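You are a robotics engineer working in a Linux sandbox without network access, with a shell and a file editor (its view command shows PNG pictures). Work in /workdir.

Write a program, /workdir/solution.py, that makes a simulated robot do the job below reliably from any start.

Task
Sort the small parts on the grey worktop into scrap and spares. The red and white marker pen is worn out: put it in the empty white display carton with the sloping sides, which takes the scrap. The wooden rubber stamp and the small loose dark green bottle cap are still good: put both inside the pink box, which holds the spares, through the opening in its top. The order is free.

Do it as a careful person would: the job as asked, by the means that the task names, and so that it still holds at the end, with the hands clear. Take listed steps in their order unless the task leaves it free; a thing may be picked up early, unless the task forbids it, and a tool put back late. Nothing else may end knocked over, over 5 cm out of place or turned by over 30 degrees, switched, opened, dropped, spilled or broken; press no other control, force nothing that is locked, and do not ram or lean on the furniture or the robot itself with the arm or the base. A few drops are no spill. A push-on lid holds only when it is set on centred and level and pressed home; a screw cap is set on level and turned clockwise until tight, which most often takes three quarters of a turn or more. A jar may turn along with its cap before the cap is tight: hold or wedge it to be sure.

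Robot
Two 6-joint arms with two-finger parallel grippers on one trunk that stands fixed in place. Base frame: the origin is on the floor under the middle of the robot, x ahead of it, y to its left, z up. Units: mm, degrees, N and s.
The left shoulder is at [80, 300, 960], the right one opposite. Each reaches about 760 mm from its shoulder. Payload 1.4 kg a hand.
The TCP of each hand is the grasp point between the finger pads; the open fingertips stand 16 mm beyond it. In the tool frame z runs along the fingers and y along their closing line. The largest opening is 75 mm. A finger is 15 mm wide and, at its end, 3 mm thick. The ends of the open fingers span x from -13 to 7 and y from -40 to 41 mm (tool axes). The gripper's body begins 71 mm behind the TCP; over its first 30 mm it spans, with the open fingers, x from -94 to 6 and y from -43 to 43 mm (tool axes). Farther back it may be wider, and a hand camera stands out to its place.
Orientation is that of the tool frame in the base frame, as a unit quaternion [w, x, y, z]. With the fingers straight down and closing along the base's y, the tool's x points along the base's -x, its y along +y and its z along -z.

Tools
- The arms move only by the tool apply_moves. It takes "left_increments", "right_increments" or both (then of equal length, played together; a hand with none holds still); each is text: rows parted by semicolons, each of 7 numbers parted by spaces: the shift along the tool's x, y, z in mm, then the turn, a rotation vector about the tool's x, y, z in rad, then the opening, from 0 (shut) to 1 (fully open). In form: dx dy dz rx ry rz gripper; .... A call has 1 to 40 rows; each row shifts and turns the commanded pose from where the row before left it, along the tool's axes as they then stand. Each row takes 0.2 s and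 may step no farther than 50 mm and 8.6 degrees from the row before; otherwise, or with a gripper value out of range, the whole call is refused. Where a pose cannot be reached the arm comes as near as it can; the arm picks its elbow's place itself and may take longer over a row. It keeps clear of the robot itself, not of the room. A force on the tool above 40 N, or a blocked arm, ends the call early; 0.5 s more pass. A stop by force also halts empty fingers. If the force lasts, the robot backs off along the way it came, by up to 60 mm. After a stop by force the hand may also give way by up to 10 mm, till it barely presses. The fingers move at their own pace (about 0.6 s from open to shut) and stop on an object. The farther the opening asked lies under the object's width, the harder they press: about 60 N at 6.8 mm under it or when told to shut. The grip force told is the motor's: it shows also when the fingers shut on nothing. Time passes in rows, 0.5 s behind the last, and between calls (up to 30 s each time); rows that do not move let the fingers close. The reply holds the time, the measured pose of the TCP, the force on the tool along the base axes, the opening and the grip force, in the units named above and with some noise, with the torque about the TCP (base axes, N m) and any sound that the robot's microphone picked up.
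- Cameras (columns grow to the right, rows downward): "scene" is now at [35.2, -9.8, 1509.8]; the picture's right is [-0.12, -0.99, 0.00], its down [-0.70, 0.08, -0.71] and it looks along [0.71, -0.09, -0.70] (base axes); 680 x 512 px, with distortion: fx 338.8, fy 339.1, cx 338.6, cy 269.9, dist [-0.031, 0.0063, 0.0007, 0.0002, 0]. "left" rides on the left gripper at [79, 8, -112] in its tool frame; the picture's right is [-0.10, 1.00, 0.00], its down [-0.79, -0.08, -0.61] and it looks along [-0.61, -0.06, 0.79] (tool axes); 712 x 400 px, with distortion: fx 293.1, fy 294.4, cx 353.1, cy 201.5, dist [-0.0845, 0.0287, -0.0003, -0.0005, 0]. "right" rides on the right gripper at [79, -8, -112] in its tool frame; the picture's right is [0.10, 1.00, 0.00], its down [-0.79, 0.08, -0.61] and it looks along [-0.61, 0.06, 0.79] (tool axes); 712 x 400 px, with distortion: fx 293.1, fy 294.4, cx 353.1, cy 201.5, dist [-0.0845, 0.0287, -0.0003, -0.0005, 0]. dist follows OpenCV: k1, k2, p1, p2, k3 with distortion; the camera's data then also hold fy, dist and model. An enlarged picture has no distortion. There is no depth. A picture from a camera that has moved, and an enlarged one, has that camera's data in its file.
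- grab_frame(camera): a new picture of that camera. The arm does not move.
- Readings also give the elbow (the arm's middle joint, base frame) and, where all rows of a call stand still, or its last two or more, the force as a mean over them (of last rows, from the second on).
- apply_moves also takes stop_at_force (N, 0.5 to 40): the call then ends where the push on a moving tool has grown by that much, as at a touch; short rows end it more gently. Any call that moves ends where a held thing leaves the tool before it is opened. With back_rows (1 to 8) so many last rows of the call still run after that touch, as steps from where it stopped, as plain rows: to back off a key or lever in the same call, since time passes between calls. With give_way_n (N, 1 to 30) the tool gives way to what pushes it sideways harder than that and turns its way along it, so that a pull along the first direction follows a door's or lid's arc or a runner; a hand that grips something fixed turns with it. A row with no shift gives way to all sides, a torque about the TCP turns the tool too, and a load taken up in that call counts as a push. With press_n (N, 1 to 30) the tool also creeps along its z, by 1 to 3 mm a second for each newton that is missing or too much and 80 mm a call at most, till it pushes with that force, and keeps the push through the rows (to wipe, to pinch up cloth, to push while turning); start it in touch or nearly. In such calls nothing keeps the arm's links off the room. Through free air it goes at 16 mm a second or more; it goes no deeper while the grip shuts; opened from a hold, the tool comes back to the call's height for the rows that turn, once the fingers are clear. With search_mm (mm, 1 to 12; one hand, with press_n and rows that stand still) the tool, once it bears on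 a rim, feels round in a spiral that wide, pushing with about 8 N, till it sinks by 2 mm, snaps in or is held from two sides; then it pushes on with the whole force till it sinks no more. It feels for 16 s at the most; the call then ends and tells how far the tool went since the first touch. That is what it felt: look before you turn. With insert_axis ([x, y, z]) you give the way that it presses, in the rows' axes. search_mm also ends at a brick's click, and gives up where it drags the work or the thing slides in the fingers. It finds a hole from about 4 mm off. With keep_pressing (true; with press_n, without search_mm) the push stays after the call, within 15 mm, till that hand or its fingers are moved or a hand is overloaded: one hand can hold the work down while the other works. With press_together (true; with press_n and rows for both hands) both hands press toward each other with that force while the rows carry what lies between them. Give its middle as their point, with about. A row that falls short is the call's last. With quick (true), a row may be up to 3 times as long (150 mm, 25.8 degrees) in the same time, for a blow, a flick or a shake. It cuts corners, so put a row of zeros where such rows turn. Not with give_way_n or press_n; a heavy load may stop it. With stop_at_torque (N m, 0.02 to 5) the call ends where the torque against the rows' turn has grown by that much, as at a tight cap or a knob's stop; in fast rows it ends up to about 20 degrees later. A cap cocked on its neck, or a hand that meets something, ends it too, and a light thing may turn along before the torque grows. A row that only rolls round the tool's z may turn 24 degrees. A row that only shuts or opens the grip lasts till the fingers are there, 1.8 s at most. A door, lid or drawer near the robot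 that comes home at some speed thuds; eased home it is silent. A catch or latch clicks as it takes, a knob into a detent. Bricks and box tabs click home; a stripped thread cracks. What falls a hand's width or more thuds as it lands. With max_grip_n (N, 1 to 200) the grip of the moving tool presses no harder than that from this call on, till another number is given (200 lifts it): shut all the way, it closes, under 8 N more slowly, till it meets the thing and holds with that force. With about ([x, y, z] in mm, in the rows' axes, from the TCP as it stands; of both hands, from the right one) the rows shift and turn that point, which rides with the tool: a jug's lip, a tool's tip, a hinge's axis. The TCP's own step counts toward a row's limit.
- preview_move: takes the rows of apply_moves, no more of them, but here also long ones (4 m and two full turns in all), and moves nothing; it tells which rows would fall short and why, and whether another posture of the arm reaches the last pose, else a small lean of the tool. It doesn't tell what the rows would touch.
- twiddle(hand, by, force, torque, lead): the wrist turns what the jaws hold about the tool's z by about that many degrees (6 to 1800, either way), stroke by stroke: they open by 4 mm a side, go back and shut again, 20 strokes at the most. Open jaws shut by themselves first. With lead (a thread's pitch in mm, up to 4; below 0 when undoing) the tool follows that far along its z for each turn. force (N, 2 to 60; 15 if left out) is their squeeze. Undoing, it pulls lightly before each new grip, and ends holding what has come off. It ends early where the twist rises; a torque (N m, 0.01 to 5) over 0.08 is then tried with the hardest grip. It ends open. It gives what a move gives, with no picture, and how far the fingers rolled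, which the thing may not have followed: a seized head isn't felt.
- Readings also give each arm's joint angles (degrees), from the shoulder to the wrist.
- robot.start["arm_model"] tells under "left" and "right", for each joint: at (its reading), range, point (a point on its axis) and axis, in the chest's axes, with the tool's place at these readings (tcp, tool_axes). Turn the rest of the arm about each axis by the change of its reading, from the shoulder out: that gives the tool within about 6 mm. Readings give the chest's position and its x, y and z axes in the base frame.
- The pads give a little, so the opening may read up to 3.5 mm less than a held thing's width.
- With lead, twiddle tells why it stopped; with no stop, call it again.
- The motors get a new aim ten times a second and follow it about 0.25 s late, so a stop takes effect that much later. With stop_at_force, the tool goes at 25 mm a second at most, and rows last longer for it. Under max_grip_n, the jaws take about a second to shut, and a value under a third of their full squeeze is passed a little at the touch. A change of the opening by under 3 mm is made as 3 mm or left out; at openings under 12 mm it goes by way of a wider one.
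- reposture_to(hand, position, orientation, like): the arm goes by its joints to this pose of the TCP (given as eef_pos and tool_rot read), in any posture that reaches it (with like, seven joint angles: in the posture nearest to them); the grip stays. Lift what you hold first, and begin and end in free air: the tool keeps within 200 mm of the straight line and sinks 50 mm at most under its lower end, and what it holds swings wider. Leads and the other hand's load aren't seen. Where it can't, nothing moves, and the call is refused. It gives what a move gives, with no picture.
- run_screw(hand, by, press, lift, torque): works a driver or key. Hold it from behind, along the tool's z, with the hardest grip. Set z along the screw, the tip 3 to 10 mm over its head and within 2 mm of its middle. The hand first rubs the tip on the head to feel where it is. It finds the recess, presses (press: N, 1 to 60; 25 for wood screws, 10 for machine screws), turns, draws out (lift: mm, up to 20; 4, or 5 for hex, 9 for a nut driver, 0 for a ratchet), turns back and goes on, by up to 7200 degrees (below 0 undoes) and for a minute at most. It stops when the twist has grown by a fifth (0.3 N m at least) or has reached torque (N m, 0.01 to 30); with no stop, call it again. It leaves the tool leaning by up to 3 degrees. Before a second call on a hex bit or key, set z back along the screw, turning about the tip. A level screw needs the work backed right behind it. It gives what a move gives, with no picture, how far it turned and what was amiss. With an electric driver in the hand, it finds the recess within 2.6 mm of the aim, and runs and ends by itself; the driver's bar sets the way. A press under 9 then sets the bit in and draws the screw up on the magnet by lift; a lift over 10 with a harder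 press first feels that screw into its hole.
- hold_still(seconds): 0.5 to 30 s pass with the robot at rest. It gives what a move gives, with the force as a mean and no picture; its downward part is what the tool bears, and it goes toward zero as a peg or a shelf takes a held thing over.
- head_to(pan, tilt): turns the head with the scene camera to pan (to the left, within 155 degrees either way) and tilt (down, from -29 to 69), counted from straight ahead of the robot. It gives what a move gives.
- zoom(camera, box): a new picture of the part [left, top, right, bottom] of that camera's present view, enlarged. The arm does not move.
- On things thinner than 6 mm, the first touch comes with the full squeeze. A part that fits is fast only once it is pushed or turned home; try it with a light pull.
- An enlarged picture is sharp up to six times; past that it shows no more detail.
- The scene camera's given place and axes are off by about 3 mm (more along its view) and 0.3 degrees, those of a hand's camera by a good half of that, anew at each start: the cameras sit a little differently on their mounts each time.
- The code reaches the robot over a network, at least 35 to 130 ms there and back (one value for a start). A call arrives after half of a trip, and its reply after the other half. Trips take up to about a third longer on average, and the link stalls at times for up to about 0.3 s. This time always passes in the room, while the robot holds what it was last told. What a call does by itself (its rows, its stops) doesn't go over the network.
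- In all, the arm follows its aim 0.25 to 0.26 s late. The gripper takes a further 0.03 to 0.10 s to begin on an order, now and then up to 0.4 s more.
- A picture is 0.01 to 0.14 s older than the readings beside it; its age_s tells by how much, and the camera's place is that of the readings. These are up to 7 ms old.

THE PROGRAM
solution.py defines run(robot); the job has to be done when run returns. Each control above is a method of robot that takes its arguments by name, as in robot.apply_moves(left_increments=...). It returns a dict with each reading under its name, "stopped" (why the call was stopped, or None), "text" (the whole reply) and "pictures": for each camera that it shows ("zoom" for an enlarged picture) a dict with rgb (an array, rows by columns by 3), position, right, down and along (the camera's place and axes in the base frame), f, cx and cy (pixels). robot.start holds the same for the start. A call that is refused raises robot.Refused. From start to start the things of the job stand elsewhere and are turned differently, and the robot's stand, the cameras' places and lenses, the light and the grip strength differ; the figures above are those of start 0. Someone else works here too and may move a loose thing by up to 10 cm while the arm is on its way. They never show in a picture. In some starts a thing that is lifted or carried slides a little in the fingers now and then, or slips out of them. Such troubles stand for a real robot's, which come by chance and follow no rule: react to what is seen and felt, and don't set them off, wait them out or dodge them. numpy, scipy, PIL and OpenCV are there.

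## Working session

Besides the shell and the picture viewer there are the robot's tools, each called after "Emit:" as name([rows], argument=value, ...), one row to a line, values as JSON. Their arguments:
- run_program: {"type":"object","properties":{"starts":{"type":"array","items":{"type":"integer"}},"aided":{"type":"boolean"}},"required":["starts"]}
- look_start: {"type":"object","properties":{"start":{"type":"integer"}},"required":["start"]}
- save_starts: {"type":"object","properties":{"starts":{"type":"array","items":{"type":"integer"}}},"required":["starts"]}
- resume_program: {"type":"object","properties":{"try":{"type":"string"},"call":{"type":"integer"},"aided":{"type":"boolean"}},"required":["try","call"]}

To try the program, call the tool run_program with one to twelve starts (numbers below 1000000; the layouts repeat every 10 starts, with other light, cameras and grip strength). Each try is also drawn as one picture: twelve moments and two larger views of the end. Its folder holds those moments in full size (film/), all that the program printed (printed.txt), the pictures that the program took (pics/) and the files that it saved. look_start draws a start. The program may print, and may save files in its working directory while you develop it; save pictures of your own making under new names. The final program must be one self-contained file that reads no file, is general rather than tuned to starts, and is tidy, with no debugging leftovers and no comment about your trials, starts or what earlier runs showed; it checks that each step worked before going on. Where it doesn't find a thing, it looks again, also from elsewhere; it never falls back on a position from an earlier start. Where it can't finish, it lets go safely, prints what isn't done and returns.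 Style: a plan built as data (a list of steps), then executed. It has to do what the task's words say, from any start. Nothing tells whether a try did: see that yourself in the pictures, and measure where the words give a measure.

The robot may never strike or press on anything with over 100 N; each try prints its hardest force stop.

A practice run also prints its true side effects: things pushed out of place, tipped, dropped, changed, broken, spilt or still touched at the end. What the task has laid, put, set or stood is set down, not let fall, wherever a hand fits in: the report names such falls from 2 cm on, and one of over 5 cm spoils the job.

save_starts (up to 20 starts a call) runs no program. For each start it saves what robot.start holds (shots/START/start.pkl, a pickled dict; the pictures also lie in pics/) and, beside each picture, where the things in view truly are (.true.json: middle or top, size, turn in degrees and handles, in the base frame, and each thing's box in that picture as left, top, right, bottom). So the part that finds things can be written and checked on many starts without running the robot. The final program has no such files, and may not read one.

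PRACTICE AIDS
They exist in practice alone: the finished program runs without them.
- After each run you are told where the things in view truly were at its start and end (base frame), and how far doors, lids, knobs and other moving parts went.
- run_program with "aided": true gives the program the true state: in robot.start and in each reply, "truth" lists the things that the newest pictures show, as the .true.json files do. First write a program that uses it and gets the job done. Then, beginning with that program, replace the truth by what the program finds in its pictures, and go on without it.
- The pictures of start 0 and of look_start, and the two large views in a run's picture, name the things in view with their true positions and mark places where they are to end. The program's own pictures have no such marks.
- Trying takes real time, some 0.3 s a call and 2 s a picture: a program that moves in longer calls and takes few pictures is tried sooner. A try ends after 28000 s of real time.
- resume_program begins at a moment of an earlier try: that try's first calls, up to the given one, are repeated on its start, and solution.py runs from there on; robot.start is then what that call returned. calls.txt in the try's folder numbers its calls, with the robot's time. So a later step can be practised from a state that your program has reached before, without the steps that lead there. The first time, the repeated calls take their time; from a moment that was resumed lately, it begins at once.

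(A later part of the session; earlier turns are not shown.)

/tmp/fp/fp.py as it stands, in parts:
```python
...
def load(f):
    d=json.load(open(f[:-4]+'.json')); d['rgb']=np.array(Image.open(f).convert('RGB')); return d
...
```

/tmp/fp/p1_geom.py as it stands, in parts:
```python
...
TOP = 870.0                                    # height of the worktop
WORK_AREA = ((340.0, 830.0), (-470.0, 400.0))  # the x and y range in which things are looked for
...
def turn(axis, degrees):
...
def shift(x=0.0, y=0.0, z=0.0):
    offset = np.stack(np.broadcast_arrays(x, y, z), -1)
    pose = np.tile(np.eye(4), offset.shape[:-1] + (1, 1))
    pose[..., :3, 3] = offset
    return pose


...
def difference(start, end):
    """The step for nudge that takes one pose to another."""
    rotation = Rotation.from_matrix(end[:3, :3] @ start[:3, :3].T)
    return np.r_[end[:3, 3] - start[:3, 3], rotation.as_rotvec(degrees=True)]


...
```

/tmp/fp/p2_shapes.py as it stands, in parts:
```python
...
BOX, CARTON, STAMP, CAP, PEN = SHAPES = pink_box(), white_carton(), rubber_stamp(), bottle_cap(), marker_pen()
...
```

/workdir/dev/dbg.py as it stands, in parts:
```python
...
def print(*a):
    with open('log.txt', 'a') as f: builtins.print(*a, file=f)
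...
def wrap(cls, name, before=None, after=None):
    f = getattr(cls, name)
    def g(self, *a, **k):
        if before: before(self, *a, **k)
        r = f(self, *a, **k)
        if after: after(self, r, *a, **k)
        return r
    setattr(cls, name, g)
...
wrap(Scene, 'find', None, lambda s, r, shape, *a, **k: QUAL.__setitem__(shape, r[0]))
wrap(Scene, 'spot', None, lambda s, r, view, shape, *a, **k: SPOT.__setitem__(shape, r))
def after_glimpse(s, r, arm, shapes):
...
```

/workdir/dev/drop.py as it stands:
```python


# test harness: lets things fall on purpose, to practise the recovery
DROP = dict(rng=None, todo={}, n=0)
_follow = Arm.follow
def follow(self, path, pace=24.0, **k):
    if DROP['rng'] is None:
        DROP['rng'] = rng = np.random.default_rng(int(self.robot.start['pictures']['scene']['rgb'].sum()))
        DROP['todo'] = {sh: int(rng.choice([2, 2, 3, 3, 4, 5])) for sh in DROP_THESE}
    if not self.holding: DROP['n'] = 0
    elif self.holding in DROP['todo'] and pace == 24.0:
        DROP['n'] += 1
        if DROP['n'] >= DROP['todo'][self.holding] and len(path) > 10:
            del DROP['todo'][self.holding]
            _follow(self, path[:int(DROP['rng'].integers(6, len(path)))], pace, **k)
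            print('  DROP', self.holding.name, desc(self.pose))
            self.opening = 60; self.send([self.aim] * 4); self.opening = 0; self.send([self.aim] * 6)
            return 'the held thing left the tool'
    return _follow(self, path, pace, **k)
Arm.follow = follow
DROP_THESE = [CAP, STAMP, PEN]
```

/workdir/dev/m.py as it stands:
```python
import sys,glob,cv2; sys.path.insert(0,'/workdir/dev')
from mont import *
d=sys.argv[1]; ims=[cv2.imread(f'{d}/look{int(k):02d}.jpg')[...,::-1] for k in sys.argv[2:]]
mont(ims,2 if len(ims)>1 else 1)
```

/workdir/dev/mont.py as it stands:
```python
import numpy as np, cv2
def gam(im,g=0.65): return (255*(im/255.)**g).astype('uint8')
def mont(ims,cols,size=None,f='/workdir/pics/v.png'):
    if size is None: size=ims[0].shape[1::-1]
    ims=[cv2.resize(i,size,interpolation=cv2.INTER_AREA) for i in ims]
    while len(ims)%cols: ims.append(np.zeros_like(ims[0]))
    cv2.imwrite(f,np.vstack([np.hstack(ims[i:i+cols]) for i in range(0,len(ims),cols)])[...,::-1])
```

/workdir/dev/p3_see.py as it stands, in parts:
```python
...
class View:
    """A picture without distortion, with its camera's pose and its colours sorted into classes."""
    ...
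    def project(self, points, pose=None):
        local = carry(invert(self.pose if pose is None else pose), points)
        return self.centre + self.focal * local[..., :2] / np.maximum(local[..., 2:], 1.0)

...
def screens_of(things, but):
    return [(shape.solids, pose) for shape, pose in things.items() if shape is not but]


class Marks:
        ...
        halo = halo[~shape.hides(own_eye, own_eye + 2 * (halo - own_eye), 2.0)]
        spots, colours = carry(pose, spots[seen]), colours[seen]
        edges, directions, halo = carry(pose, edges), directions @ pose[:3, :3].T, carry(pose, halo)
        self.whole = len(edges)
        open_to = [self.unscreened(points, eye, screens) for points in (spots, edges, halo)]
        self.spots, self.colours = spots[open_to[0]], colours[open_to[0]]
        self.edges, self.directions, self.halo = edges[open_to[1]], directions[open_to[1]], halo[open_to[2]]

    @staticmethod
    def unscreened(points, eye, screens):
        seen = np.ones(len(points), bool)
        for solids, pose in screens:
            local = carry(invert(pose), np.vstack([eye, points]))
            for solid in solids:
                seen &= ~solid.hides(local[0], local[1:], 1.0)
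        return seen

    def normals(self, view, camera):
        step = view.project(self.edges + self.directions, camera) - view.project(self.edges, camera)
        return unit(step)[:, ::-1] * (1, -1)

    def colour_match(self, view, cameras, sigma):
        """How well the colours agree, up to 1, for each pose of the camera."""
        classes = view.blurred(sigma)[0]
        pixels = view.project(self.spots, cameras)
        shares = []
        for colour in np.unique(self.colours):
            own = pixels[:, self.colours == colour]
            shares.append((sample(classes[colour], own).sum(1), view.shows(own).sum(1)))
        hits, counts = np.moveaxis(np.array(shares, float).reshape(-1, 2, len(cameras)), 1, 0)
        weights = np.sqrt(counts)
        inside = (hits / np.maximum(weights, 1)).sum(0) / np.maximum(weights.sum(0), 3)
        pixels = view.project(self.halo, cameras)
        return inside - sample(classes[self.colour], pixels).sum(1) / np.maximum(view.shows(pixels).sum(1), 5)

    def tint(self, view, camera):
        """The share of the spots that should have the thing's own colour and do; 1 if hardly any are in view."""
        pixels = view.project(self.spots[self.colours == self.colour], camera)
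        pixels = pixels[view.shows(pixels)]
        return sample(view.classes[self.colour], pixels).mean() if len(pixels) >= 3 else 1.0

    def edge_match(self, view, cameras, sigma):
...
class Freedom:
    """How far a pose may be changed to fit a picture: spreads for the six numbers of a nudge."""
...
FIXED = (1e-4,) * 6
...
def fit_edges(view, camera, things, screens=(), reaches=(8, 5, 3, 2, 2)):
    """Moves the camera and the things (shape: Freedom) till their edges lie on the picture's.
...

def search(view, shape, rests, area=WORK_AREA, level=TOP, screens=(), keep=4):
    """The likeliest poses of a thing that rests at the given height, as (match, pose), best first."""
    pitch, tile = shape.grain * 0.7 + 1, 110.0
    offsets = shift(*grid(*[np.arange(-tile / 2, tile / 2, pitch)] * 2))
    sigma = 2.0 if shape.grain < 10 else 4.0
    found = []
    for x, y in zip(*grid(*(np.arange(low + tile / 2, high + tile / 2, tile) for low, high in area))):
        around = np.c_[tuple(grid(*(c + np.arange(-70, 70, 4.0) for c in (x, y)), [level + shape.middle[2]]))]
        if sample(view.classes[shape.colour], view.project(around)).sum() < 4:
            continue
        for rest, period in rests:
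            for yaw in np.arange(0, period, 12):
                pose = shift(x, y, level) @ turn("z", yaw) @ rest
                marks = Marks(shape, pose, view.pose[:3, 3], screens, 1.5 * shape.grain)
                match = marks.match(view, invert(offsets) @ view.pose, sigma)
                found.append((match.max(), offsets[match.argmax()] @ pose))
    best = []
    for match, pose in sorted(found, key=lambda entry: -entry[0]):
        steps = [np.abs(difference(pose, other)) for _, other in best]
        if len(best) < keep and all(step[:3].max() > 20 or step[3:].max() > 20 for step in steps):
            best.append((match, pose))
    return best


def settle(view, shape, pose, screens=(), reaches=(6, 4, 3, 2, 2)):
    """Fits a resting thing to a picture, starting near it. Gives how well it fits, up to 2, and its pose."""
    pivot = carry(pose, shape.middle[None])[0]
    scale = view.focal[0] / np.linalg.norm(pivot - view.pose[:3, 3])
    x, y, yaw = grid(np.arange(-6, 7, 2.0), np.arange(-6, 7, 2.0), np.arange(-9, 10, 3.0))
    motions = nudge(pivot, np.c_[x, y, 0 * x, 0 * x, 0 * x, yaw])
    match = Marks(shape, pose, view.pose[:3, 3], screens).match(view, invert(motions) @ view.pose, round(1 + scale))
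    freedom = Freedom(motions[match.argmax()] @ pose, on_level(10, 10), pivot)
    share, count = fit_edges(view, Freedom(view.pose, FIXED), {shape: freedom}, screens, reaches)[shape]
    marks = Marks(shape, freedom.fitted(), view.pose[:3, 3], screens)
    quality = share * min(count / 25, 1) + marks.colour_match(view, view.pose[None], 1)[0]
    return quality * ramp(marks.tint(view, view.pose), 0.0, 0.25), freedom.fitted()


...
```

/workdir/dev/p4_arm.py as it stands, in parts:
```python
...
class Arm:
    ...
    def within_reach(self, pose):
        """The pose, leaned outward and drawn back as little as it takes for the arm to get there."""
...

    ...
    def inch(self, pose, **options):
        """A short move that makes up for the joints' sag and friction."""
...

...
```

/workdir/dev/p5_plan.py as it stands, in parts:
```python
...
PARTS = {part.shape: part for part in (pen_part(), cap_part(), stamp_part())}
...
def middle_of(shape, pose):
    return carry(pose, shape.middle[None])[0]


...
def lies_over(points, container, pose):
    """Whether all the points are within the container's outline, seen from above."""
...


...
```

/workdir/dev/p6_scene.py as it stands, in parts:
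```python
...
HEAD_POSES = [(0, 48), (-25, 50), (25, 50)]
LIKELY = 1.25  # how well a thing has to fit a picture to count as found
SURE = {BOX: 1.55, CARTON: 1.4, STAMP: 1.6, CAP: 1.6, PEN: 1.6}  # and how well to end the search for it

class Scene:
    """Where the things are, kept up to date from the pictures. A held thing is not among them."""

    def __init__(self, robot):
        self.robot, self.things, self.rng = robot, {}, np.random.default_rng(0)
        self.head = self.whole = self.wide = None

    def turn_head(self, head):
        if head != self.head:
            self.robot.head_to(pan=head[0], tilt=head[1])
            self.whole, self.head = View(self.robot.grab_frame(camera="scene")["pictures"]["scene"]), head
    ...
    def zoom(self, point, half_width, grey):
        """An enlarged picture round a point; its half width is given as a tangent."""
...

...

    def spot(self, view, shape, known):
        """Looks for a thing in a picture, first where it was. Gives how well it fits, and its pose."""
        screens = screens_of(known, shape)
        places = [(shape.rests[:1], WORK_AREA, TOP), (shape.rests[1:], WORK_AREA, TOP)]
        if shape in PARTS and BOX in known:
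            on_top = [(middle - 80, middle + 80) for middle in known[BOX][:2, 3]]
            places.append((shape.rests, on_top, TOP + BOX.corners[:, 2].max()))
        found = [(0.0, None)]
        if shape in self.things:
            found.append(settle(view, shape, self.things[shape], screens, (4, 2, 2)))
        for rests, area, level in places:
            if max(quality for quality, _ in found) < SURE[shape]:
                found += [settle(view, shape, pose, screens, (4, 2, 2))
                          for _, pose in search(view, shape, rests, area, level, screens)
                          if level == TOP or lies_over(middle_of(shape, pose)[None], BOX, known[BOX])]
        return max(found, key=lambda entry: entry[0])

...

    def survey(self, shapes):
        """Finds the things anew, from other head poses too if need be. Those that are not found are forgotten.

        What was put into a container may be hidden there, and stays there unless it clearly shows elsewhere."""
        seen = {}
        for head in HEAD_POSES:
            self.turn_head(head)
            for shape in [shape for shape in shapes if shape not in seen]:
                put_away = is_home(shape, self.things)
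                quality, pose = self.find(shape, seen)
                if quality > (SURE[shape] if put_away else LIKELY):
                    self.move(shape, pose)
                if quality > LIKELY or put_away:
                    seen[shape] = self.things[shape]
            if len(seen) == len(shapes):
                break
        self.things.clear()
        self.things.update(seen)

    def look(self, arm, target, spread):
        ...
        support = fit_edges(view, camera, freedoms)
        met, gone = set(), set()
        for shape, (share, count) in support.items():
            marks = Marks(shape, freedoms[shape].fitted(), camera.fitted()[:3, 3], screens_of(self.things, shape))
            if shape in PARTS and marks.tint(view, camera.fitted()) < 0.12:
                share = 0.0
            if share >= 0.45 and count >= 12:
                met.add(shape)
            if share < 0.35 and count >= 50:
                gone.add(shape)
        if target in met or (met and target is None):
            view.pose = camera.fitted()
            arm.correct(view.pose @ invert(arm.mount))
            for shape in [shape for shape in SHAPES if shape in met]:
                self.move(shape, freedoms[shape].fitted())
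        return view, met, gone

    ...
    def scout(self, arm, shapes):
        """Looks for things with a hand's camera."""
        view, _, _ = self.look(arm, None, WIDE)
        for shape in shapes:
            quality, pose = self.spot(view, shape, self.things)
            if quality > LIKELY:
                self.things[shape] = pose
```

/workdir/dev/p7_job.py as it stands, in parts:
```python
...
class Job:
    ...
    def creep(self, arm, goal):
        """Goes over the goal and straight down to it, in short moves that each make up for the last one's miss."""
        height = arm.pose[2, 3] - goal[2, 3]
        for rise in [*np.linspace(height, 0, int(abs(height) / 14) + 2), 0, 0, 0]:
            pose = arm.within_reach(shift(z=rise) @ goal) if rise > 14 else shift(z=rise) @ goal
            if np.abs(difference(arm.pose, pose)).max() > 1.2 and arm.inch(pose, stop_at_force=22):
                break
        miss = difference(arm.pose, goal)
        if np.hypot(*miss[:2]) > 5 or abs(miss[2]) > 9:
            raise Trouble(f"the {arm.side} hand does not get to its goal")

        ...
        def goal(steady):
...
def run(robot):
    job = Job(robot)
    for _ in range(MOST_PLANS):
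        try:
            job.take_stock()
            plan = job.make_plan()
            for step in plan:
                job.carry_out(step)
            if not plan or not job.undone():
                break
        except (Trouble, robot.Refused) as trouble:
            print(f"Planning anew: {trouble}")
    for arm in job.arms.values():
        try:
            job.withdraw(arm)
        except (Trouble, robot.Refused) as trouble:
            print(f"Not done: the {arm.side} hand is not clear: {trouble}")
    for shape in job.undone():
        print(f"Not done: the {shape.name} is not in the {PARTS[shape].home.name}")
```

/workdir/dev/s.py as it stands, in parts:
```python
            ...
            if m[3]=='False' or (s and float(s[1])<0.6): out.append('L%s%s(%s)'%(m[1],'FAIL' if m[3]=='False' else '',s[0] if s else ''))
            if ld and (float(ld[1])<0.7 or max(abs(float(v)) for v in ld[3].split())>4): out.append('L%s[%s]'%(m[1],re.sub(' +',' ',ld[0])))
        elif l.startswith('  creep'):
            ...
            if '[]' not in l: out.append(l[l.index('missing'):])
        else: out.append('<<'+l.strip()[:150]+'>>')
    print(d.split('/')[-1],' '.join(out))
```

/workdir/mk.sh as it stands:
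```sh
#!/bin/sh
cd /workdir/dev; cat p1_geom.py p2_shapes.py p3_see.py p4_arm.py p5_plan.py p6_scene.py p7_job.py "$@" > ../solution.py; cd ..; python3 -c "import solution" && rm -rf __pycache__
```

Emit:
run_program(starts=[100,104,105,108,109], aided=true)

```text
start 100: the program ran to its end; ended at 372 s after 169 calls; force stops 0; side effects: stamp was dropped, not set down; rubber stamp was let fall 7 cm into its place; picture: runs/015_start100/film.png
truly, at the start (base frame, mm): rubber stamp middle [438.0, 158.0, 909.0], turned -127.0 degrees; pink sweets box middle [608.0, 73.0, 897.0], turned 104.0 degrees; marker pen middle [433.0, -86.0, 879.0], turned -148.0 degrees; display carton middle [616.0, -218.0, 917.0], turned -83.0 degrees; lid middle [450.0, -226.0, 884.0], turned -90.0 degrees; sponge middle [445.0, 605.0, 956.0]; spray bottle middle [530.0, 510.0, 1075.0], turned 10.0 degrees; spray bottle trigger middle [494.0, 504.0, 1165.0], turned to -0.0 degrees (shut 0.0, open 20.0); microfibre cloth middle [611.0, -562.0, 873.0], its own corners [[434.0, -404.0, 873.0], [455.0, -727.0, 874.0], [777.0, -713.0, 873.0], [757.0, -391.0, 875.0]], 100% lying open; cleaning cupboard drawer middle [587.0, -561.0, 740.0], slid to 0.0 (shut 0.0, open 445.0); top side unit drawer middle [587.0, -10.0, 744.0], slid to 0.0 (shut 0.0, open 445.0)
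truly, at the end (base frame, mm): rubber stamp middle [624.0, 92.0, 913.0], turned -161.0 degrees; pink sweets box middle [608.0, 73.0, 897.0], turned 104.0 degrees; marker pen middle [606.0, -213.0, 882.0], turned -173.0 degrees; display carton middle [616.0, -218.0, 917.0], turned -83.0 degrees; lid middle [567.0, 107.0, 888.0], turned -115.0 degrees; sponge middle [445.0, 605.0, 956.0]; spray bottle trigger middle [494.0, 504.0, 1165.0], turned to -0.0 degrees (shut 0.0, open 20.0); spray bottle middle [530.0, 510.0, 1075.0], turned 10.0 degrees
truly, parts that move: spray bottle trigger turns from 0 (shut) to 20 (open) degrees: -0 at the start, -0 to -0 on the way, -0 at the end; cleaning cupboard drawer slides from 0 (shut) to 445 (open) mm: 0 at the start, 0 to 0 on the way, 0 at the end; top side unit drawer slides from 0 (shut) to 445 (open) mm: 0 at the start, 0 to 0 on the way, 0 at the end; barcode scanner trigger turns from 0 (shut) to 12 (open) degrees: -0 at the start, -0 to -0 on the way, -0 at the end; second side unit drawer slides from 0 (shut) to 445 (open) mm: 0 at the start, 0 to 0 on the way, 0 at the end

start 104: the program ran to its end; ended at 577 s after 220 calls; force stops 0; side effects: stamp on the floor; picture: runs/015_start104/film.png
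truly, at the start (base frame, mm): rubber stamp middle [444.0, -61.0, 909.0], turned 166.0 degrees; pink sweets box middle [577.0, 36.0, 897.0], turned 167.0 degrees; marker pen middle [473.0, -193.0, 879.0], turned -12.0 degrees; display carton middle [655.0, -176.0, 917.0], turned 158.0 degrees; lid middle [500.0, -273.0, 884.0], turned -90.0 degrees; spray bottle middle [580.0, 510.0, 1075.0], turned 10.0 degrees; microfibre cloth middle [661.0, -562.0, 873.0], its own corners [[484.0, -404.0, 873.0], [505.0, -727.0, 874.0], [827.0, -713.0, 873.0], [807.0, -391.0, 875.0]], 100% lying open; cleaning cupboard drawer middle [637.0, -561.0, 740.0], slid to 0.0 (shut 0.0, open 445.0); shampoo bottle middle [692.0, 533.0, 1030.0], turned -14.0 degrees; top side unit drawer middle [637.0, -10.0, 744.0], slid to 0.0 (shut 0.0, open 445.0); ink pad middle [850.0, -253.0, 878.0], turned -90.0 degrees
truly, at the end (base frame, mm): rubber stamp middle [408.0, -38.0, 16.0], turned 34.0 degrees; pink sweets box middle [577.0, 36.0, 897.0], turned 167.0 degrees; marker pen middle [664.0, -163.0, 882.0], turned 32.0 degrees; display carton middle [655.0, -176.0, 917.0], turned 158.0 degrees; lid middle [546.0, 20.0, 886.0], turned -104.0 degrees; sponge middle [495.0, 605.0, 956.0]; spray bottle trigger middle [544.0, 504.0, 1165.0], turned to -0.0 degrees (shut 0.0, open 20.0); spray bottle middle [580.0, 510.0, 1075.0], turned 10.0 degrees
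truly, parts that move: cleaning cupboard drawer slides from 0 (shut) to 445 (open) mm: 0 at the start, 0 to 0 on the way, 0 at the end; top side unit drawer slides from 0 (shut) to 445 (open) mm: 0 at the start, 0 to 0 on the way, 0 at the end; spray bottle trigger turns from 0 (shut) to 20 (open) degrees: -0 at the start, -0 to -0 on the way, -0 at the end; barcode scanner trigger turns from 0 (shut) to 12 (open) degrees: -0 at the start, -0 to -0 on the way, -0 at the end; second side unit drawer slides from 0 (shut) to 445 (open) mm: 0 at the start, 0 to 0 on the way, 0 at the end

start 105: the program ran to its end; ended at 517 s after 229 calls; force stops 0; side effects: none; picture: runs/015_start105/film.png
truly, at the start (base frame, mm): rubber stamp middle [527.0, 287.0, 909.0], turned -82.0 degrees; pink sweets box middle [655.0, 232.0, 897.0], turned -12.0 degrees; marker pen middle [451.0, 39.0, 879.0], turned 119.0 degrees; display carton middle [653.0, 38.0, 917.0], turned -72.0 degrees; lid middle [500.0, -70.0, 884.0], turned -90.0 degrees; sponge middle [495.0, 655.0, 956.0]; microfibre cloth middle [661.0, -512.0, 873.0], its own corners [[484.0, -354.0, 873.0], [505.0, -677.0, 874.0], [827.0, -663.0, 873.0], [807.0, -341.0, 875.0]], 100% lying open; cleaning cupboard drawer middle [637.0, -511.0, 740.0], slid to 0.0 (shut 0.0, open 445.0); spray bottle middle [580.0, 560.0, 1075.0], turned 10.0 degrees; spray bottle trigger middle [544.0, 554.0, 1165.0], turned to -0.0 degrees (shut 0.0, open 20.0); top side unit drawer middle [637.0, 40.0, 744.0], slid to 0.0 (shut 0.0, open 445.0)
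truly, at the end (base frame, mm): rubber stamp middle [672.0, 248.0, 913.0], turned -92.0 degrees; pink sweets box middle [655.0, 232.0, 897.0], turned -12.0 degrees; marker pen middle [647.0, 10.0, 882.0], turned -141.0 degrees; display carton middle [653.0, 38.0, 917.0], turned -72.0 degrees; lid middle [678.0, 194.0, 888.0], turned -71.0 degrees; sponge middle [495.0, 655.0, 956.0]; spray bottle trigger middle [544.0, 554.0, 1165.0], turned to -0.0 degrees (shut 0.0, open 20.0); spray bottle middle [580.0, 560.0, 1075.0], turned 10.0 degrees
truly, parts that move: cleaning cupboard drawer slides from 0 (shut) to 445 (open) mm: 0 at the start, 0 to 0 on the way, 0 at the end; spray bottle trigger turns from 0 (shut) to 20 (open) degrees: -0 at the start, -0 to -0 on the way, -0 at the end; top side unit drawer slides from 0 (shut) to 445 (open) mm: 0 at the start, 0 to 0 on the way, 0 at the end; barcode scanner trigger turns from 0 (shut) to 12 (open) degrees: -0 at the start, -0 to -0 on the way, -0 at the end; second side unit drawer slides from 0 (shut) to 445 (open) mm: 0 at the start, 0 to 0 on the way, 0 at the end

start 108: the program ran to its end; ended at 545 s after 257 calls; force stops 0; side effects: none; picture: runs/015_start108/film.png
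truly, at the start (base frame, mm): rubber stamp middle [449.0, 132.0, 909.0], turned -104.0 degrees; pink sweets box middle [585.0, 85.0, 897.0], turned 36.0 degrees; marker pen middle [457.0, -25.0, 879.0], turned -95.0 degrees; display carton middle [599.0, -169.0, 917.0], turned -4.0 degrees; lid middle [450.0, -228.0, 884.0], turned -90.0 degrees; spray bottle middle [530.0, 560.0, 1075.0], turned 10.0 degrees; top side unit drawer middle [587.0, 40.0, 744.0], slid to 0.0 (shut 0.0, open 445.0); microfibre cloth middle [611.0, -512.0, 873.0], its own corners [[434.0, -354.0, 873.0], [455.0, -677.0, 874.0], [777.0, -663.0, 873.0], [757.0, -341.0, 875.0]], 100% lying open; cleaning cupboard drawer middle [587.0, -511.0, 740.0], slid to 0.0 (shut 0.0, open 445.0); barcode scanner trigger middle [747.0, 136.0, 995.0], turned to -0.0 degrees (shut 0.0, open 12.0); shampoo bottle middle [696.0, 549.0, 1030.0], turned -91.0 degrees; barcode scanner middle [780.0, 142.0, 966.0], turned -80.0 degrees; second side unit drawer middle [587.0, 40.0, 609.0], slid to 0.0 (shut 0.0, open 445.0)
truly, at the end (base frame, mm): rubber stamp middle [615.0, 105.0, 913.0], turned -57.0 degrees; pink sweets box middle [586.0, 86.0, 897.0], turned 37.0 degrees; marker pen middle [620.0, -182.0, 882.0], turned -100.0 degrees; display carton middle [599.0, -169.0, 917.0], turned -4.0 degrees; lid middle [598.0, 146.0, 888.0], turned -101.0 degrees; sponge middle [445.0, 655.0, 956.0]; spray bottle trigger middle [494.0, 554.0, 1165.0], turned to -0.0 degrees (shut 0.0, open 20.0); spray bottle middle [530.0, 560.0, 1075.0], turned 10.0 degrees; microfibre cloth middle [611.0, -512.0, 873.0], its own corners [[434.0, -354.0, 873.0], [455.0, -677.0, 874.0], [777.0, -663.0, 873.0], [757.0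, -341.0, 875.0]], 100% lying open
truly, parts that move: top side unit drawer slides from 0 (shut) to 445 (open) mm: 0 at the start, 0 to 0 on the way, 0 at the end; cleaning cupboard drawer slides from 0 (shut) to 445 (open) mm: 0 at the start, 0 to 0 on the way, 0 at the end; barcode scanner trigger turns from 0 (shut) to 12 (open) degrees: -0 at the start, -0 to -0 on the way, -0 at the end; second side unit drawer slides from 0 (shut) to 445 (open) mm: 0 at the start, 0 to 0 on the way, 0 at the end; spray bottle trigger turns from 0 (shut) to 20 (open) degrees: -0 at the start, -0 to -0 on the way, -0 at the end; third side unit drawer slides from 0 (shut) to 445 (open) mm: 0 at the start, 0 to 0 on the way, 0 at the end

start 109: the program ran to its end; ended at 730 s after 314 calls; force stops 0; side effects: none; picture: runs/015_start109/film.png
truly, at the start (base frame, mm): rubber stamp middle [406.0, 147.0, 909.0], turned 153.0 degrees; pink sweets box middle [589.0, 156.0, 897.0], turned -32.0 degrees; marker pen middle [482.0, -30.0, 879.0], turned 87.0 degrees; display carton middle [608.0, -202.0, 917.0], turned 69.0 degrees; lid middle [450.0, -223.0, 884.0], turned -90.0 degrees; sponge middle [445.0, 605.0, 956.0]; spray bottle middle [530.0, 510.0, 1075.0], turned 10.0 degrees; spray bottle trigger middle [494.0, 504.0, 1165.0], turned to -0.0 degrees (shut 0.0, open 20.0); microfibre cloth middle [611.0, -562.0, 873.0], its own corners [[434.0, -404.0, 873.0], [455.0, -727.0, 874.0], [777.0, -713.0, 873.0], [757.0, -391.0, 875.0]], 100% lying open; cleaning cupboard drawer middle [587.0, -561.0, 740.0], slid to 0.0 (shut 0.0, open 445.0); top side unit drawer middle [587.0, -10.0, 744.0], slid to 0.0 (shut 0.0, open 445.0); shampoo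 bottle middle [697.0, 480.0, 1030.0], turned -100.0 degrees
truly, at the end (base frame, mm): rubber stamp middle [593.0, 135.0, 913.0], turned 59.0 degrees; pink sweets box middle [589.0, 156.0, 897.0], turned -32.0 degrees; marker pen middle [596.0, -177.0, 882.0], turned -23.0 degrees; display carton middle [606.0, -201.0, 917.0], turned 70.0 degrees; lid middle [534.0, 165.0, 939.0], turned -80.0 degrees; sponge middle [445.0, 605.0, 956.0]; spray bottle trigger middle [494.0, 504.0, 1165.0], turned to -0.0 degrees (shut 0.0, open 20.0); spray bottle middle [530.0, 510.0, 1075.0], turned 10.0 degrees
truly, parts that move: spray bottle trigger turns from 0 (shut) to 20 (open) degrees: -0 at the start, -0 to -0 on the way, -0 at the end; cleaning cupboard drawer slides from 0 (shut) to 445 (open) mm: 0 at the start, 0 to 0 on the way, 0 at the end; top side unit drawer slides from 0 (shut) to 445 (open) mm: 0 at the start, 0 to 0 on the way, 0 at the end; barcode scanner trigger turns from 0 (shut) to 12 (open) degrees: -0 at the start, -0 to -0 on the way, -0 at the end; second side unit drawer slides from 0 (shut) to 445 (open) mm: 0 at the start, 0 to 0 on the way, 0 at the end; third side unit drawer slides from 0 (shut) to 445 (open) mm: 0 at the start, 0 to 0 on the way, 0 at the end
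```

```bash
cd /workdir; python3 - <<'EOF'
p='/workdir/dev/s.py'; s=open(p).read()
s=s.replace("        else: out.append('<<'+l.strip()[:150]+'>>')","        elif 'has slipped' in l or 'held thing left' in l and 'Planning' in l: pass\n        else: out.append('<<'+l.strip().replace('Planning anew: the ','')[:75]+'>>')")
s=s.replace("(ld and (float","(ld and (float").replace("if ld and (float(ld[1])<0.7","if ld and int(ld[2])>=30 and (float(ld[1])<0.7")
open(p,'w').write(s)
EOF
python3 dev/s.py 015 | cut -c1-330; for s in 104 105 108 109; do echo $s; grep -A4 DROP runs/015_start$s/log.txt | grep survey | sed 's/box.*carton[^|]*|//' | cut -c1-200; done; grep -h -A3 "left the tool" runs/011_start46/log.txt | cut -c1-200 | head -4; grep -B3 "left the tool" runs/011_start46/log.txt | cut -c1-130 | head -3
```

```text
015_start100 
   pen r c1.6: w15.7 <<DROP marker pen [ 600.8 -216.6 1008.1] tilt 33 az 7 yz 0>> 
   stamp l c2.2: w30.2 <<DROP rubber stamp [ 612.5  110.7 1015.4] tilt 49 az -45 yz 0>> 
   cap l c13.8: w23.2 <<DROP bottle cap [571.8 107.2 977.9] tilt 46 az -75 yz 0>> missing ['bottle cap'] G15:0.00FAIL G16:0.00FAIL G17:0.00FAIL G18:0.00FAIL <<Not done: the bottle cap is not in the pink box>>
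015_start104 
   pen r c14.2: w15.6 <<DROP marker pen [ 500.7 -215.3 1014. ] tilt 35 az 3 yz -3>> 
   pen r c16.1: w15.6 L12(car 0.55/68 c0.72) low11.6 
   stamp l c2.7: w30.0 <<DROP rubber stamp [ 455.5   45.  1004.3] tilt 35 az -13 yz 1>> missing ['rubber stamp'] G17:1.47 
   cap r c12.5: w23.0 <<DROP bottle cap [512.4  15.8 982.5] tilt 49 az -5 yz 0>> missing ['rubber stamp', 'bottle cap'] G23:1.49FAIL G24:0.54FAIL G25:0.00FAIL G26:0.00FAIL <<Not done: the bottle cap is not in the pink box>> <<Not done: the rubber stamp is not in the pink box>>
015_start105 
   pen l c7.5: w15.9 <<DROP marker pen [618.4  24.6 986.7] tilt 49 az 0 yz -33>> 
   stamp l c2.1: w30.0 <<DROP rubber stamp [ 531.5  300.1 1005.5] tilt 53 az -9 yz 0>> 
   stamp l c2.6: w30.3 low2.6 stamp=1.58 
   cap l c16.6: w23.1 <<DROP bottle cap [545.7 216.  965.7] tilt 48 az -14 yz 0>> box=1.61 stamp=1.56 
   cap l c13.9: w23.1 miss[1.8, 0.1, 3.1] L29(box 0.48/82 c0.69) low22.5 box=1.60 stamp=1.60
015_start108 
   pen r c6.3: w15.8 <<DROP marker pen [ 621.2 -191.3  992. ] tilt 37 az 53 yz -18>> 
   stamp l c2.3: w30.1 <<DROP rubber stamp [ 538.5   77.8 1021.5] tilt 49 az -5 yz -1>> stamp=1.60 
   cap l c18.5: <<left hand does not get to its goal>> 
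   cap l c22.2: w22.9 <<DROP bottle cap [ 563.7  100.8 1003.1] tilt 41 az 10 yz -4>> cap=1.39 
   stamp r c8.2: w30.0 L22(box 0.59/36 c0.98) L24FAIL(box 0.32/50 c0.28) <<pink box is not where it was>> cap=1.42 
   stamp r c12.8: miss[-2.7, -1.9, -6.7] low21.9 cap=1.11
015_start109 
   pen r c8.6: w16.0 <<DROP marker pen [ 584.5 -168.1 1014.9] tilt 31 az 8 yz 17>> 
   stamp l c3.0: L9(sta 0.59/178 c0.69) w30.2 <<DROP rubber stamp [ 556.8  111.7 1015.6] tilt 44 az 17 yz 0>> 
   stamp l c9.9: w29.4 L17FAIL(box 0.37/68 c0.82) low8.1 
   cap l c14.1: w23.0 <<DROP bottle cap [ 550.6  178.1 1006.6] tilt 44 az -38 yz -3>> cap=1.32 
   cap r>None c31.5: L23FAIL(cap 0.31/89 c-0.04) <<bottle cap is not where it was>> cap=1.32 
   cap l>None c33.5: L24FAIL(cap 0.37/89 c0.27) <<bottle cap is not where it was>> cap=1.31 
   cap r>None c36.5: L25FAIL(cap 0.33/89 c-0.11) <<bottle cap is not where it was>> cap=1.32 
   cap l>None c38.5: L26FAIL(cap 0.37/89 c0.26) <<bottle cap is not where it was>> cap=1.33 
   cap r>None c41.5: L27FAIL(cap 0.37/89 c-0.05) <<bottle cap is not where it was>> cap=1.32 
   cap l>None c43.4: L28(cap 0.46/89 c0.27) L29FAIL(cap 0.33/89 c0.19) <<bottle cap is not where it was>> cap=1.32 
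   cap r>None c46.5: L30FAIL(cap 0.36/89 c-0.01) <<bottle cap is not where it was>> cap=1.33 <<Not done: the bottle cap is not in the pink box>>
104
  survey  stamp [442. -63. 870.] 166 up1.0 1.96 | cap [ 500. -278.  870.] 4 up1.0 1.95 | pen [ 494. -221.  879.] 17 up1.0 1.86 missing []
  survey  cap [ 500. -278.  870.] 10 up1.0 1.94 | pen [ 664. -164.  882.] 31 up1.0 1.88 missing ['rubber stamp']
  survey  pen [ 664. -164.  882.] 31 up1.0 1.92 missing ['rubber stamp', 'bottle cap']
105
  survey  stamp [529. 296. 870.] 98 up1.0 1.87 | cap [500. -65. 870.] -8 up1.0 1.96 | pen [652.  17. 879.] -141 up1.0 1.90 missing []
  survey  stamp [511. 306. 870.] 131 up1.0 1.96 | cap [500. -65. 870.] -7 up1.0 1.97 | pen [652.  17. 879.] -141 up1.0 1.90 missing []
  survey  stamp [682. 251. 874.] 87 up1.0 1.56 | cap [554. 217. 870.] -3 up1.0 1.80 | pen [652.  17. 879.] -141 up1.0 1.90 missing []
108
  survey  stamp [455. 131. 870.] 76 up1.0 1.88 | cap [ 455. -231.  870.] 2 up1.0 1.97 | pen [ 629. -187.  879.] -100 up1.0 1.84 missing []
  survey  stamp [602.  73. 870.] 104 up1.0 1.60 | cap [ 455. -231.  870.] 3 up1.0 1.97 | pen [ 629. -187.  879.] -100 up1.0 1.84 missing []
  survey  stamp [553.  66. 924.] 109 up1.0 1.94 | cap [629. 130. 882.] -167 up0.0 1.39 | pen [ 629. -187.  879.] -100 up1.0 1.84 missing []
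109
  survey  stamp [411. 151. 870.] 152 up1.0 1.77 | cap [ 454. -219.  870.] 1 up1.0 1.93 | pen [ 603. -173.  879.] -23 up1.0 1.73 missing []
  survey  stamp [502.  35. 885.] -37 up0.0 1.73 | cap [ 454. -219.  870.] 0 up1.0 1.94 | pen [ 603. -173.  879.] -23 up1.0 1.71 missing []
  survey  stamp [598. 139. 874.] 60 up1.0 1.84 | cap [528. 165. 936.] 18 up-0.0 1.32 | pen [ 603. -173.  879.] -23 up1.0 1.74 missing []
  STOP call 39 stopped in row 8 (left hand): the held thing left the tool; the commanded pose is now the measured one
the left arm was stopped: stopped in row 8 (left hand): the held thing left the tool; the commanded pose is now the measured one
the marker pen has slipped out
  survey box [605. 272.] 105 1.72 | carton [663.  11.] 0 1.64 | stamp [452. 270.] 111 1.94 | cap [501. -70.] -3 1.93 | pen [532. -36.] -96 1.92 missing []
  creep miss [-0.   0.6 -0.5  0.1 -0.1 -0. ] lag [-0.3 -0.6  2.2  0.  -0.5  0. ] F [-5.2, 1.7, -1.5]
  look 6 left marker pen True [541.8  -8.8 889.8] tilt 39 az -76 yz 0 step [ 0.1 -0.8  0.2  0.2 -0.  -0.2] car 0.63/39 c0.00 cap 0
  took call 38 width 19.0 grip [13.7 -0.  10.2] tilt 39 az 0 yz 0
```

```bash
cd /workdir; grep -B5 -A1 "does not get" runs/015_start108/log.txt | cut -c1-210; python3 - <<'EOF'
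import pickle,numpy as np
np.set_printoptions(suppress=True,precision=1,linewidth=200)
S=pickle.load(open('/workdir/runs/015_start108/sent.pkl','rb'))
idx=[i for i,s in enumerate(S) if s[0]=='left' and s[6].get('stop_at_force') and s[2][0]<-40]
for s in S[idx[0]-2:idx[0]+9]: print(s[5],s[0],s[1],'aim',s[2],'got',s[3],list(s[6]))
EOF
python3 dev/m.py runs/015_start109 23 24 28 17
```

```text
the rubber stamp has slipped out
  survey box [592.  83. 870.] 36 up1.0 1.74 | carton [ 606. -173.  870.] -4 up1.0 1.63 | stamp [602.  73. 870.] 104 up1.0 1.60 | cap [ 455. -231.  870.] 3 up1.0 1.97 | pen [ 629. -187.  879.] -100 up1.0 1.84 mi
STEP call 100 bottle cap left pink box cost 18.5
  look 11 left bottle cap True [ 426.8 -192.9  920.1] tilt 49 az -56 yz 1 step [-4.8 -1.6 -3.1  1.3 -0.7 -0.2] car 0.87/90 c0.04 cap 0.96/96 c0.79 
  look 12 left bottle cap True [ 452.8 -224.5  934.8] tilt 51 az -50 yz 0 step [-0.3  2.1 -0.4 -0.3 -0.1  0. ] car 0.73/128 c0.09 cap 0.93/96 c0.78 pen 1.00/8 c-0.00 
Planning anew: the left hand does not get to its goal
  survey box [592.  83. 870.] 36 up1.0 1.75 | carton [ 606. -173.  870.] -4 up1.0 1.63 | stamp [602.  71. 870.] 105 up1.0 1.62 | cap [ 455. -231.  870.] 2 up1.0 1.97 | pen [ 629. -187.  879.] -100 up1.0 1.84 mi
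246.3 left 12 aim [-53.1  57.5  41.8  31.4   2.5  -0.4] got [-52.9  57.3  41.1  32.    2.    0.2] []
248.1 left 6 aim [-53.1  60.6  36.9  35.1   2.5  -0.4] got [-53.   59.9  37.2  34.7   2.3  -0.1] []
252.5 left 9 aim [-53.4  57.9  40.9  31.7   2.9  -0.6] got [-53.3  59.   40.3  32.    2.8  -0.5] ['stop_at_force']
255.0 left 10 aim [-53.4  61.9  35.9  35.5   2.8  -0.6] got [-53.4  61.6  35.1  35.9   2.8  -0.5] ['stop_at_force']
257.6 left 10 aim [-53.3  60.5  40.7  31.7   2.7  -0.6] got [-53.4  60.6  40.2  32.    2.9  -0.5] ['stop_at_force']
259.4 left 6 aim [-53.2  61.4  39.6  31.6   2.6  -0.5] got [-53.4  61.3  38.8  32.6   2.9  -0.6] ['stop_at_force']
261.1 left 6 aim [-53.1  60.5  40.8  31.    2.3  -0.3] got [-53.3  61.2  39.4  31.7   2.7  -0.4] ['stop_at_force']
262.7 left 5 aim [-53.1  60.3  41.3  32.3   2.4  -0.4] got [-53.3  60.5  42.2  31.3   2.8  -0.3] ['stop_at_force']
268.7 left 20 aim [-53.3  48.5  34.   35.6   2.8  -0.3] got [-53.2  49.4  32.9  36.    2.6  -0.5] []
277.1 left 39 aim [ 31.  -20.8  98.9  82.7  -0.2   2.8] got [ 30.6 -20.5  98.4  82.7   0.2   2.3] []
279.6 left 10 aim [ 30.8 -14.  108.1  78.7   0.1   2.6] got [ 30.6 -13.7 107.7  79.2  -0.2   2.4] []
```

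View /workdir/pics/v.png

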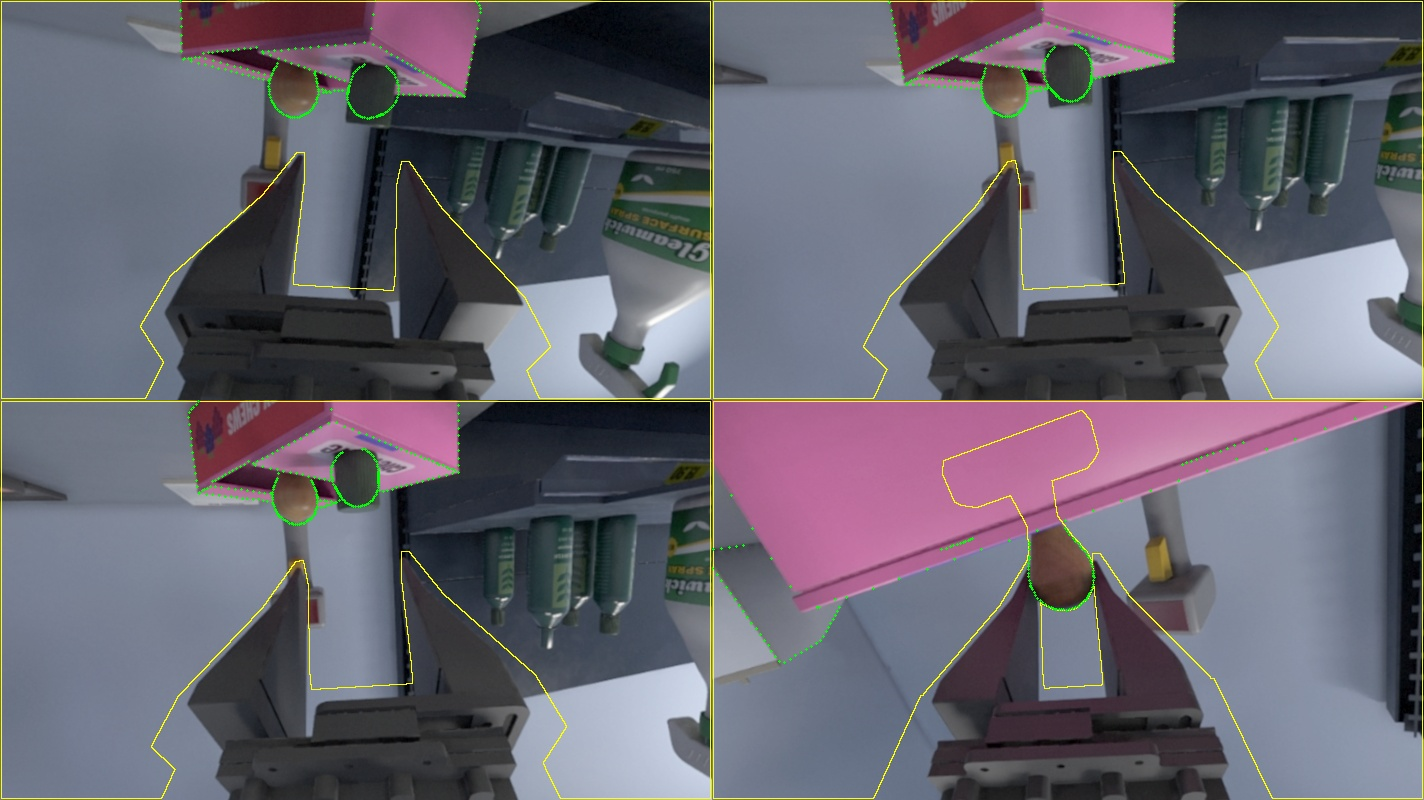

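```bash
cd /workdir; cat > dev/ed.py <<'EOF'
def edit(p,pairs):
    s=open(p).read()
    for a,b in pairs:
        if isinstance(a,tuple):
            i=s.index(a[0]); j=s.index(a[1],i); s=s[:i]+b+s[j:]
        else:
            assert s.count(a)==1,(p,s.count(a),a); s=s.replace(a,b)
    open(p,'w').write(s)
EOF
python3 - <<'EOF'
exec(open('dev/ed.py').read())
edit('dev/p6_scene.py',[
(("LIKELY = 1.25","\n\nclass Scene"),'''LIKELY, CLEAR = 1.25, 1.6  # how well a thing has to fit a picture to count as found, and to be beyond doubt
ENOUGH = {BOX: 1.55, CARTON: 1.35, STAMP: 1.8, CAP: 1.8, PEN: 1.75}  # and how well to end the search for it
'''),
(("    def spot(self","    def survey(self"),'''    @staticmethod
    def spot(view, shape, guess, known):
        """Looks for a thing in a picture, first where it is guessed to be. Gives how well it fits, and its pose."""
        screens = screens_of(known, shape)
        places = [(shape.rests[:1], WORK_AREA, TOP), (shape.rests[1:], WORK_AREA, TOP)]
        if shape in PARTS and BOX in known:
            on_top = [(middle - 80, middle + 80) for middle in known[BOX][:2, 3]]
            places.insert(1, (shape.rests, on_top, TOP + BOX.corners[:, 2].max()))
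        found = [(0.0, None) if guess is None else settle(view, shape, guess, screens)]
        for rests, area, level in places:
            if max(quality for quality, _ in found) < ENOUGH[shape]:
                found += [settle(view, shape, pose, screens)
                          for _, pose in search(view, shape, rests, area, level, screens)
                          if level == TOP or lies_over(middle_of(shape, pose)[None], BOX, known[BOX])]
        return max(found, key=lambda entry: entry[0])

    def find(self, shape, known):
        """Spots a thing with the head camera, and then once more in an enlarged picture of that place."""
        quality, pose = self.spot(self.wide, shape, self.things.get(shape), known)
        if quality > LIKELY - 0.4:
            close = self.zoom(middle_of(shape, pose), max(0.17, shape.radius / 400), self.wide.grey)
            closer, pose = self.spot(close, shape, pose, known)
            quality = max(quality, closer)
        return quality, pose

'''),
("(SURE[shape] if put_away else LIKELY)","(CLEAR if put_away else LIKELY)"),
("if share < 0.35 and count >= 50","if share < 0.25 and count >= 50"),
('''self.spot(view, shape, self.things)
            if quality > LIKELY:''','''self.spot(view, shape, None, self.things)
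            if quality > CLEAR:'''),
])
edit('dev/p3_see.py',[("def settle(view, shape, pose, screens=(), reaches=(6, 4, 3, 2, 2)):","def settle(view, shape, pose, screens):"),
("    share, count = fit_edges(view, Freedom(view.pose, FIXED)","    reaches = (6, 4, 3, 2, 2) if scale > 1 else (4, 2, 2)\n    share, count = fit_edges(view, Freedom(view.pose, FIXED)"),
("def search(view, shape, rests, area=WORK_AREA, level=TOP, screens=(), keep=4):","def search(view, shape, rests, area, level, screens):"),
("len(best) < keep","len(best) < 4")])
edit('dev/p7_job.py',[(("        height = arm.pose[2, 3] - goal[2, 3]\n","        miss = difference(arm.pose, goal)"),'''        height = arm.pose[2, 3] - goal[2, 3]
        stages = [(rise, 1.2) for rise in np.linspace(height, 0, int(abs(height) / 14) + 2)]
        stages += [(0, tolerance) for tolerance in (1.5, 2, 2.5, 3, 4, 4)]
        for rise, tolerance in stages:
            pose = arm.within_reach(shift(z=rise) @ goal) if rise > 14 else shift(z=rise) @ goal
            if np.abs(difference(arm.pose, pose)).max() > tolerance and arm.inch(pose, stop_at_force=22):
                break
'''),("is not in the {PARTS[shape].home.name}","is not seen in the {PARTS[shape].home.name}")])
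edit('dev/dbg.py',[("wrap(Scene, 'spot', None, lambda s, r, view, shape, *a, **k: SPOT.__setitem__(shape, r))","_spot = Scene.spot\ndef spot(view, shape, *a): SPOT[shape] = r = _spot(view, shape, *a); return r\nScene.spot = staticmethod(spot)")])
EOF
cat > dev/sv.py <<'EOF'
"""offline survey on stored zooms: sv.py DIR wide_no shape close_no"""
import sys,glob,json,time
exec(''.join(open(f'/workdir/dev/{f}.py').read() for f in ['p1_geom','p2_shapes','p3_see','p4_arm','p5_plan','p6_scene']))
from PIL import Image
np.set_printoptions(suppress=True,precision=2,linewidth=200)
def load(f):
    d=json.load(open(f[:-4]+'.json')); d['rgb']=np.array(Image.open(f).convert('RGB')); return d
def surveys(d):
    out=[]
    for f in sorted(glob.glob(d+'/pics/*_zoom.png')):
        if json.load(open(f[:-4]+'.json'))['f']<700: out.append([])
        out[-1].append(f)
    return out
if __name__=='__main__':
    fs=surveys(sys.argv[1])[int(sys.argv[2])]; wide=View(load(fs[0])); closes=[View(load(f),wide.grey) for f in fs[1:]]; known={}
    for sh in SHAPES:
        t0=time.time(); q,T=Scene.spot(wide,sh,None,known)
        if T is None: print(sh.name,'none'); continue
        c=min(closes,key=lambda v:np.linalg.norm(v.project(middle_of(sh,T)[None])[0]-np.array(v.rgb.shape[1::-1])/2)); t1=time.time()
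        q2,T2=Scene.spot(c,sh,T,known); known[sh]=T2
        print(sh.name,'%.2f'%q,middle_of(sh,T).round(),T[2,2].round(1),'| %.2f'%q2,middle_of(sh,T2).round(),T2[2,2].round(1),'%.0f+%.0fs'%(t1-t0,time.time()-t1))
EOF
./mk.sh dbg.py drop.py; python3 dev/sv.py runs/015_start109 -1; python3 dev/sv.py runs/015_start108 2;
```

```text
pink box 1.68 [595. 160. 897.] 1.0 | 1.65 [594. 160. 897.] 1.0 1+0s
white carton 1.44 [ 612. -197.  917.] 1.0 | 1.59 [ 611. -197.  917.] 1.0 6+0s
rubber stamp 1.72 [602. 141. 909.] 1.0 | 1.89 [602. 140. 909.] 1.0 20+0s
bottle cap 1.28 [541. 170. 936.] -0.0 | 1.35 [539. 169. 938.] 1.0 1+1s
marker pen 1.71 [ 603. -174.  879.] 1.0 | 1.75 [ 603. -173.  879.] 1.0 7+3s
pink box 1.75 [592.  83. 897.] 1.0 | 1.49 [592.  83. 897.] 1.0 1+1s
white carton 1.68 [ 606. -173.  917.] 1.0 | 1.61 [ 606. -173.  917.] 1.0 4+0s
rubber stamp 1.89 [547.  66. 963.] 1.0 | 1.94 [547.  66. 963.] 1.0 4+0s
bottle cap 1.90 [ 456. -231.  884.] 1.0 | 1.97 [ 455. -231.  884.] 1.0 0+0s
marker pen 1.87 [ 630. -186.  879.] 1.0 | 1.87 [ 629. -187.  879.] 1.0 5+0s
```

```bash
cd /workdir; sed -i 's/rng.choice(\[2, 2, 3, 3, 4, 5\])/rng.choice([2, 2, 2, 3])/; s/DROP_THESE = .*/DROP_THESE = [CAP, STAMP]/' dev/drop.py; python3 - <<'EOF'
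exec(open('/workdir/dev/ed.py').read())
edit('/workdir/dev/drop.py',[("            _follow(self, path[:int(DROP['rng'].integers(6, len(path)))], pace, **k)\n",
"            part = list(path[:int(DROP['rng'].integers(3, 11))]); last = part[-1]\n            _follow(self, part + [self.within_reach(last @ turn('x', DROP['rng'].choice([-25, 25])))], pace, **k)\n")])
EOF
./mk.sh dbg.py drop.py
```

```text
(no output)
```

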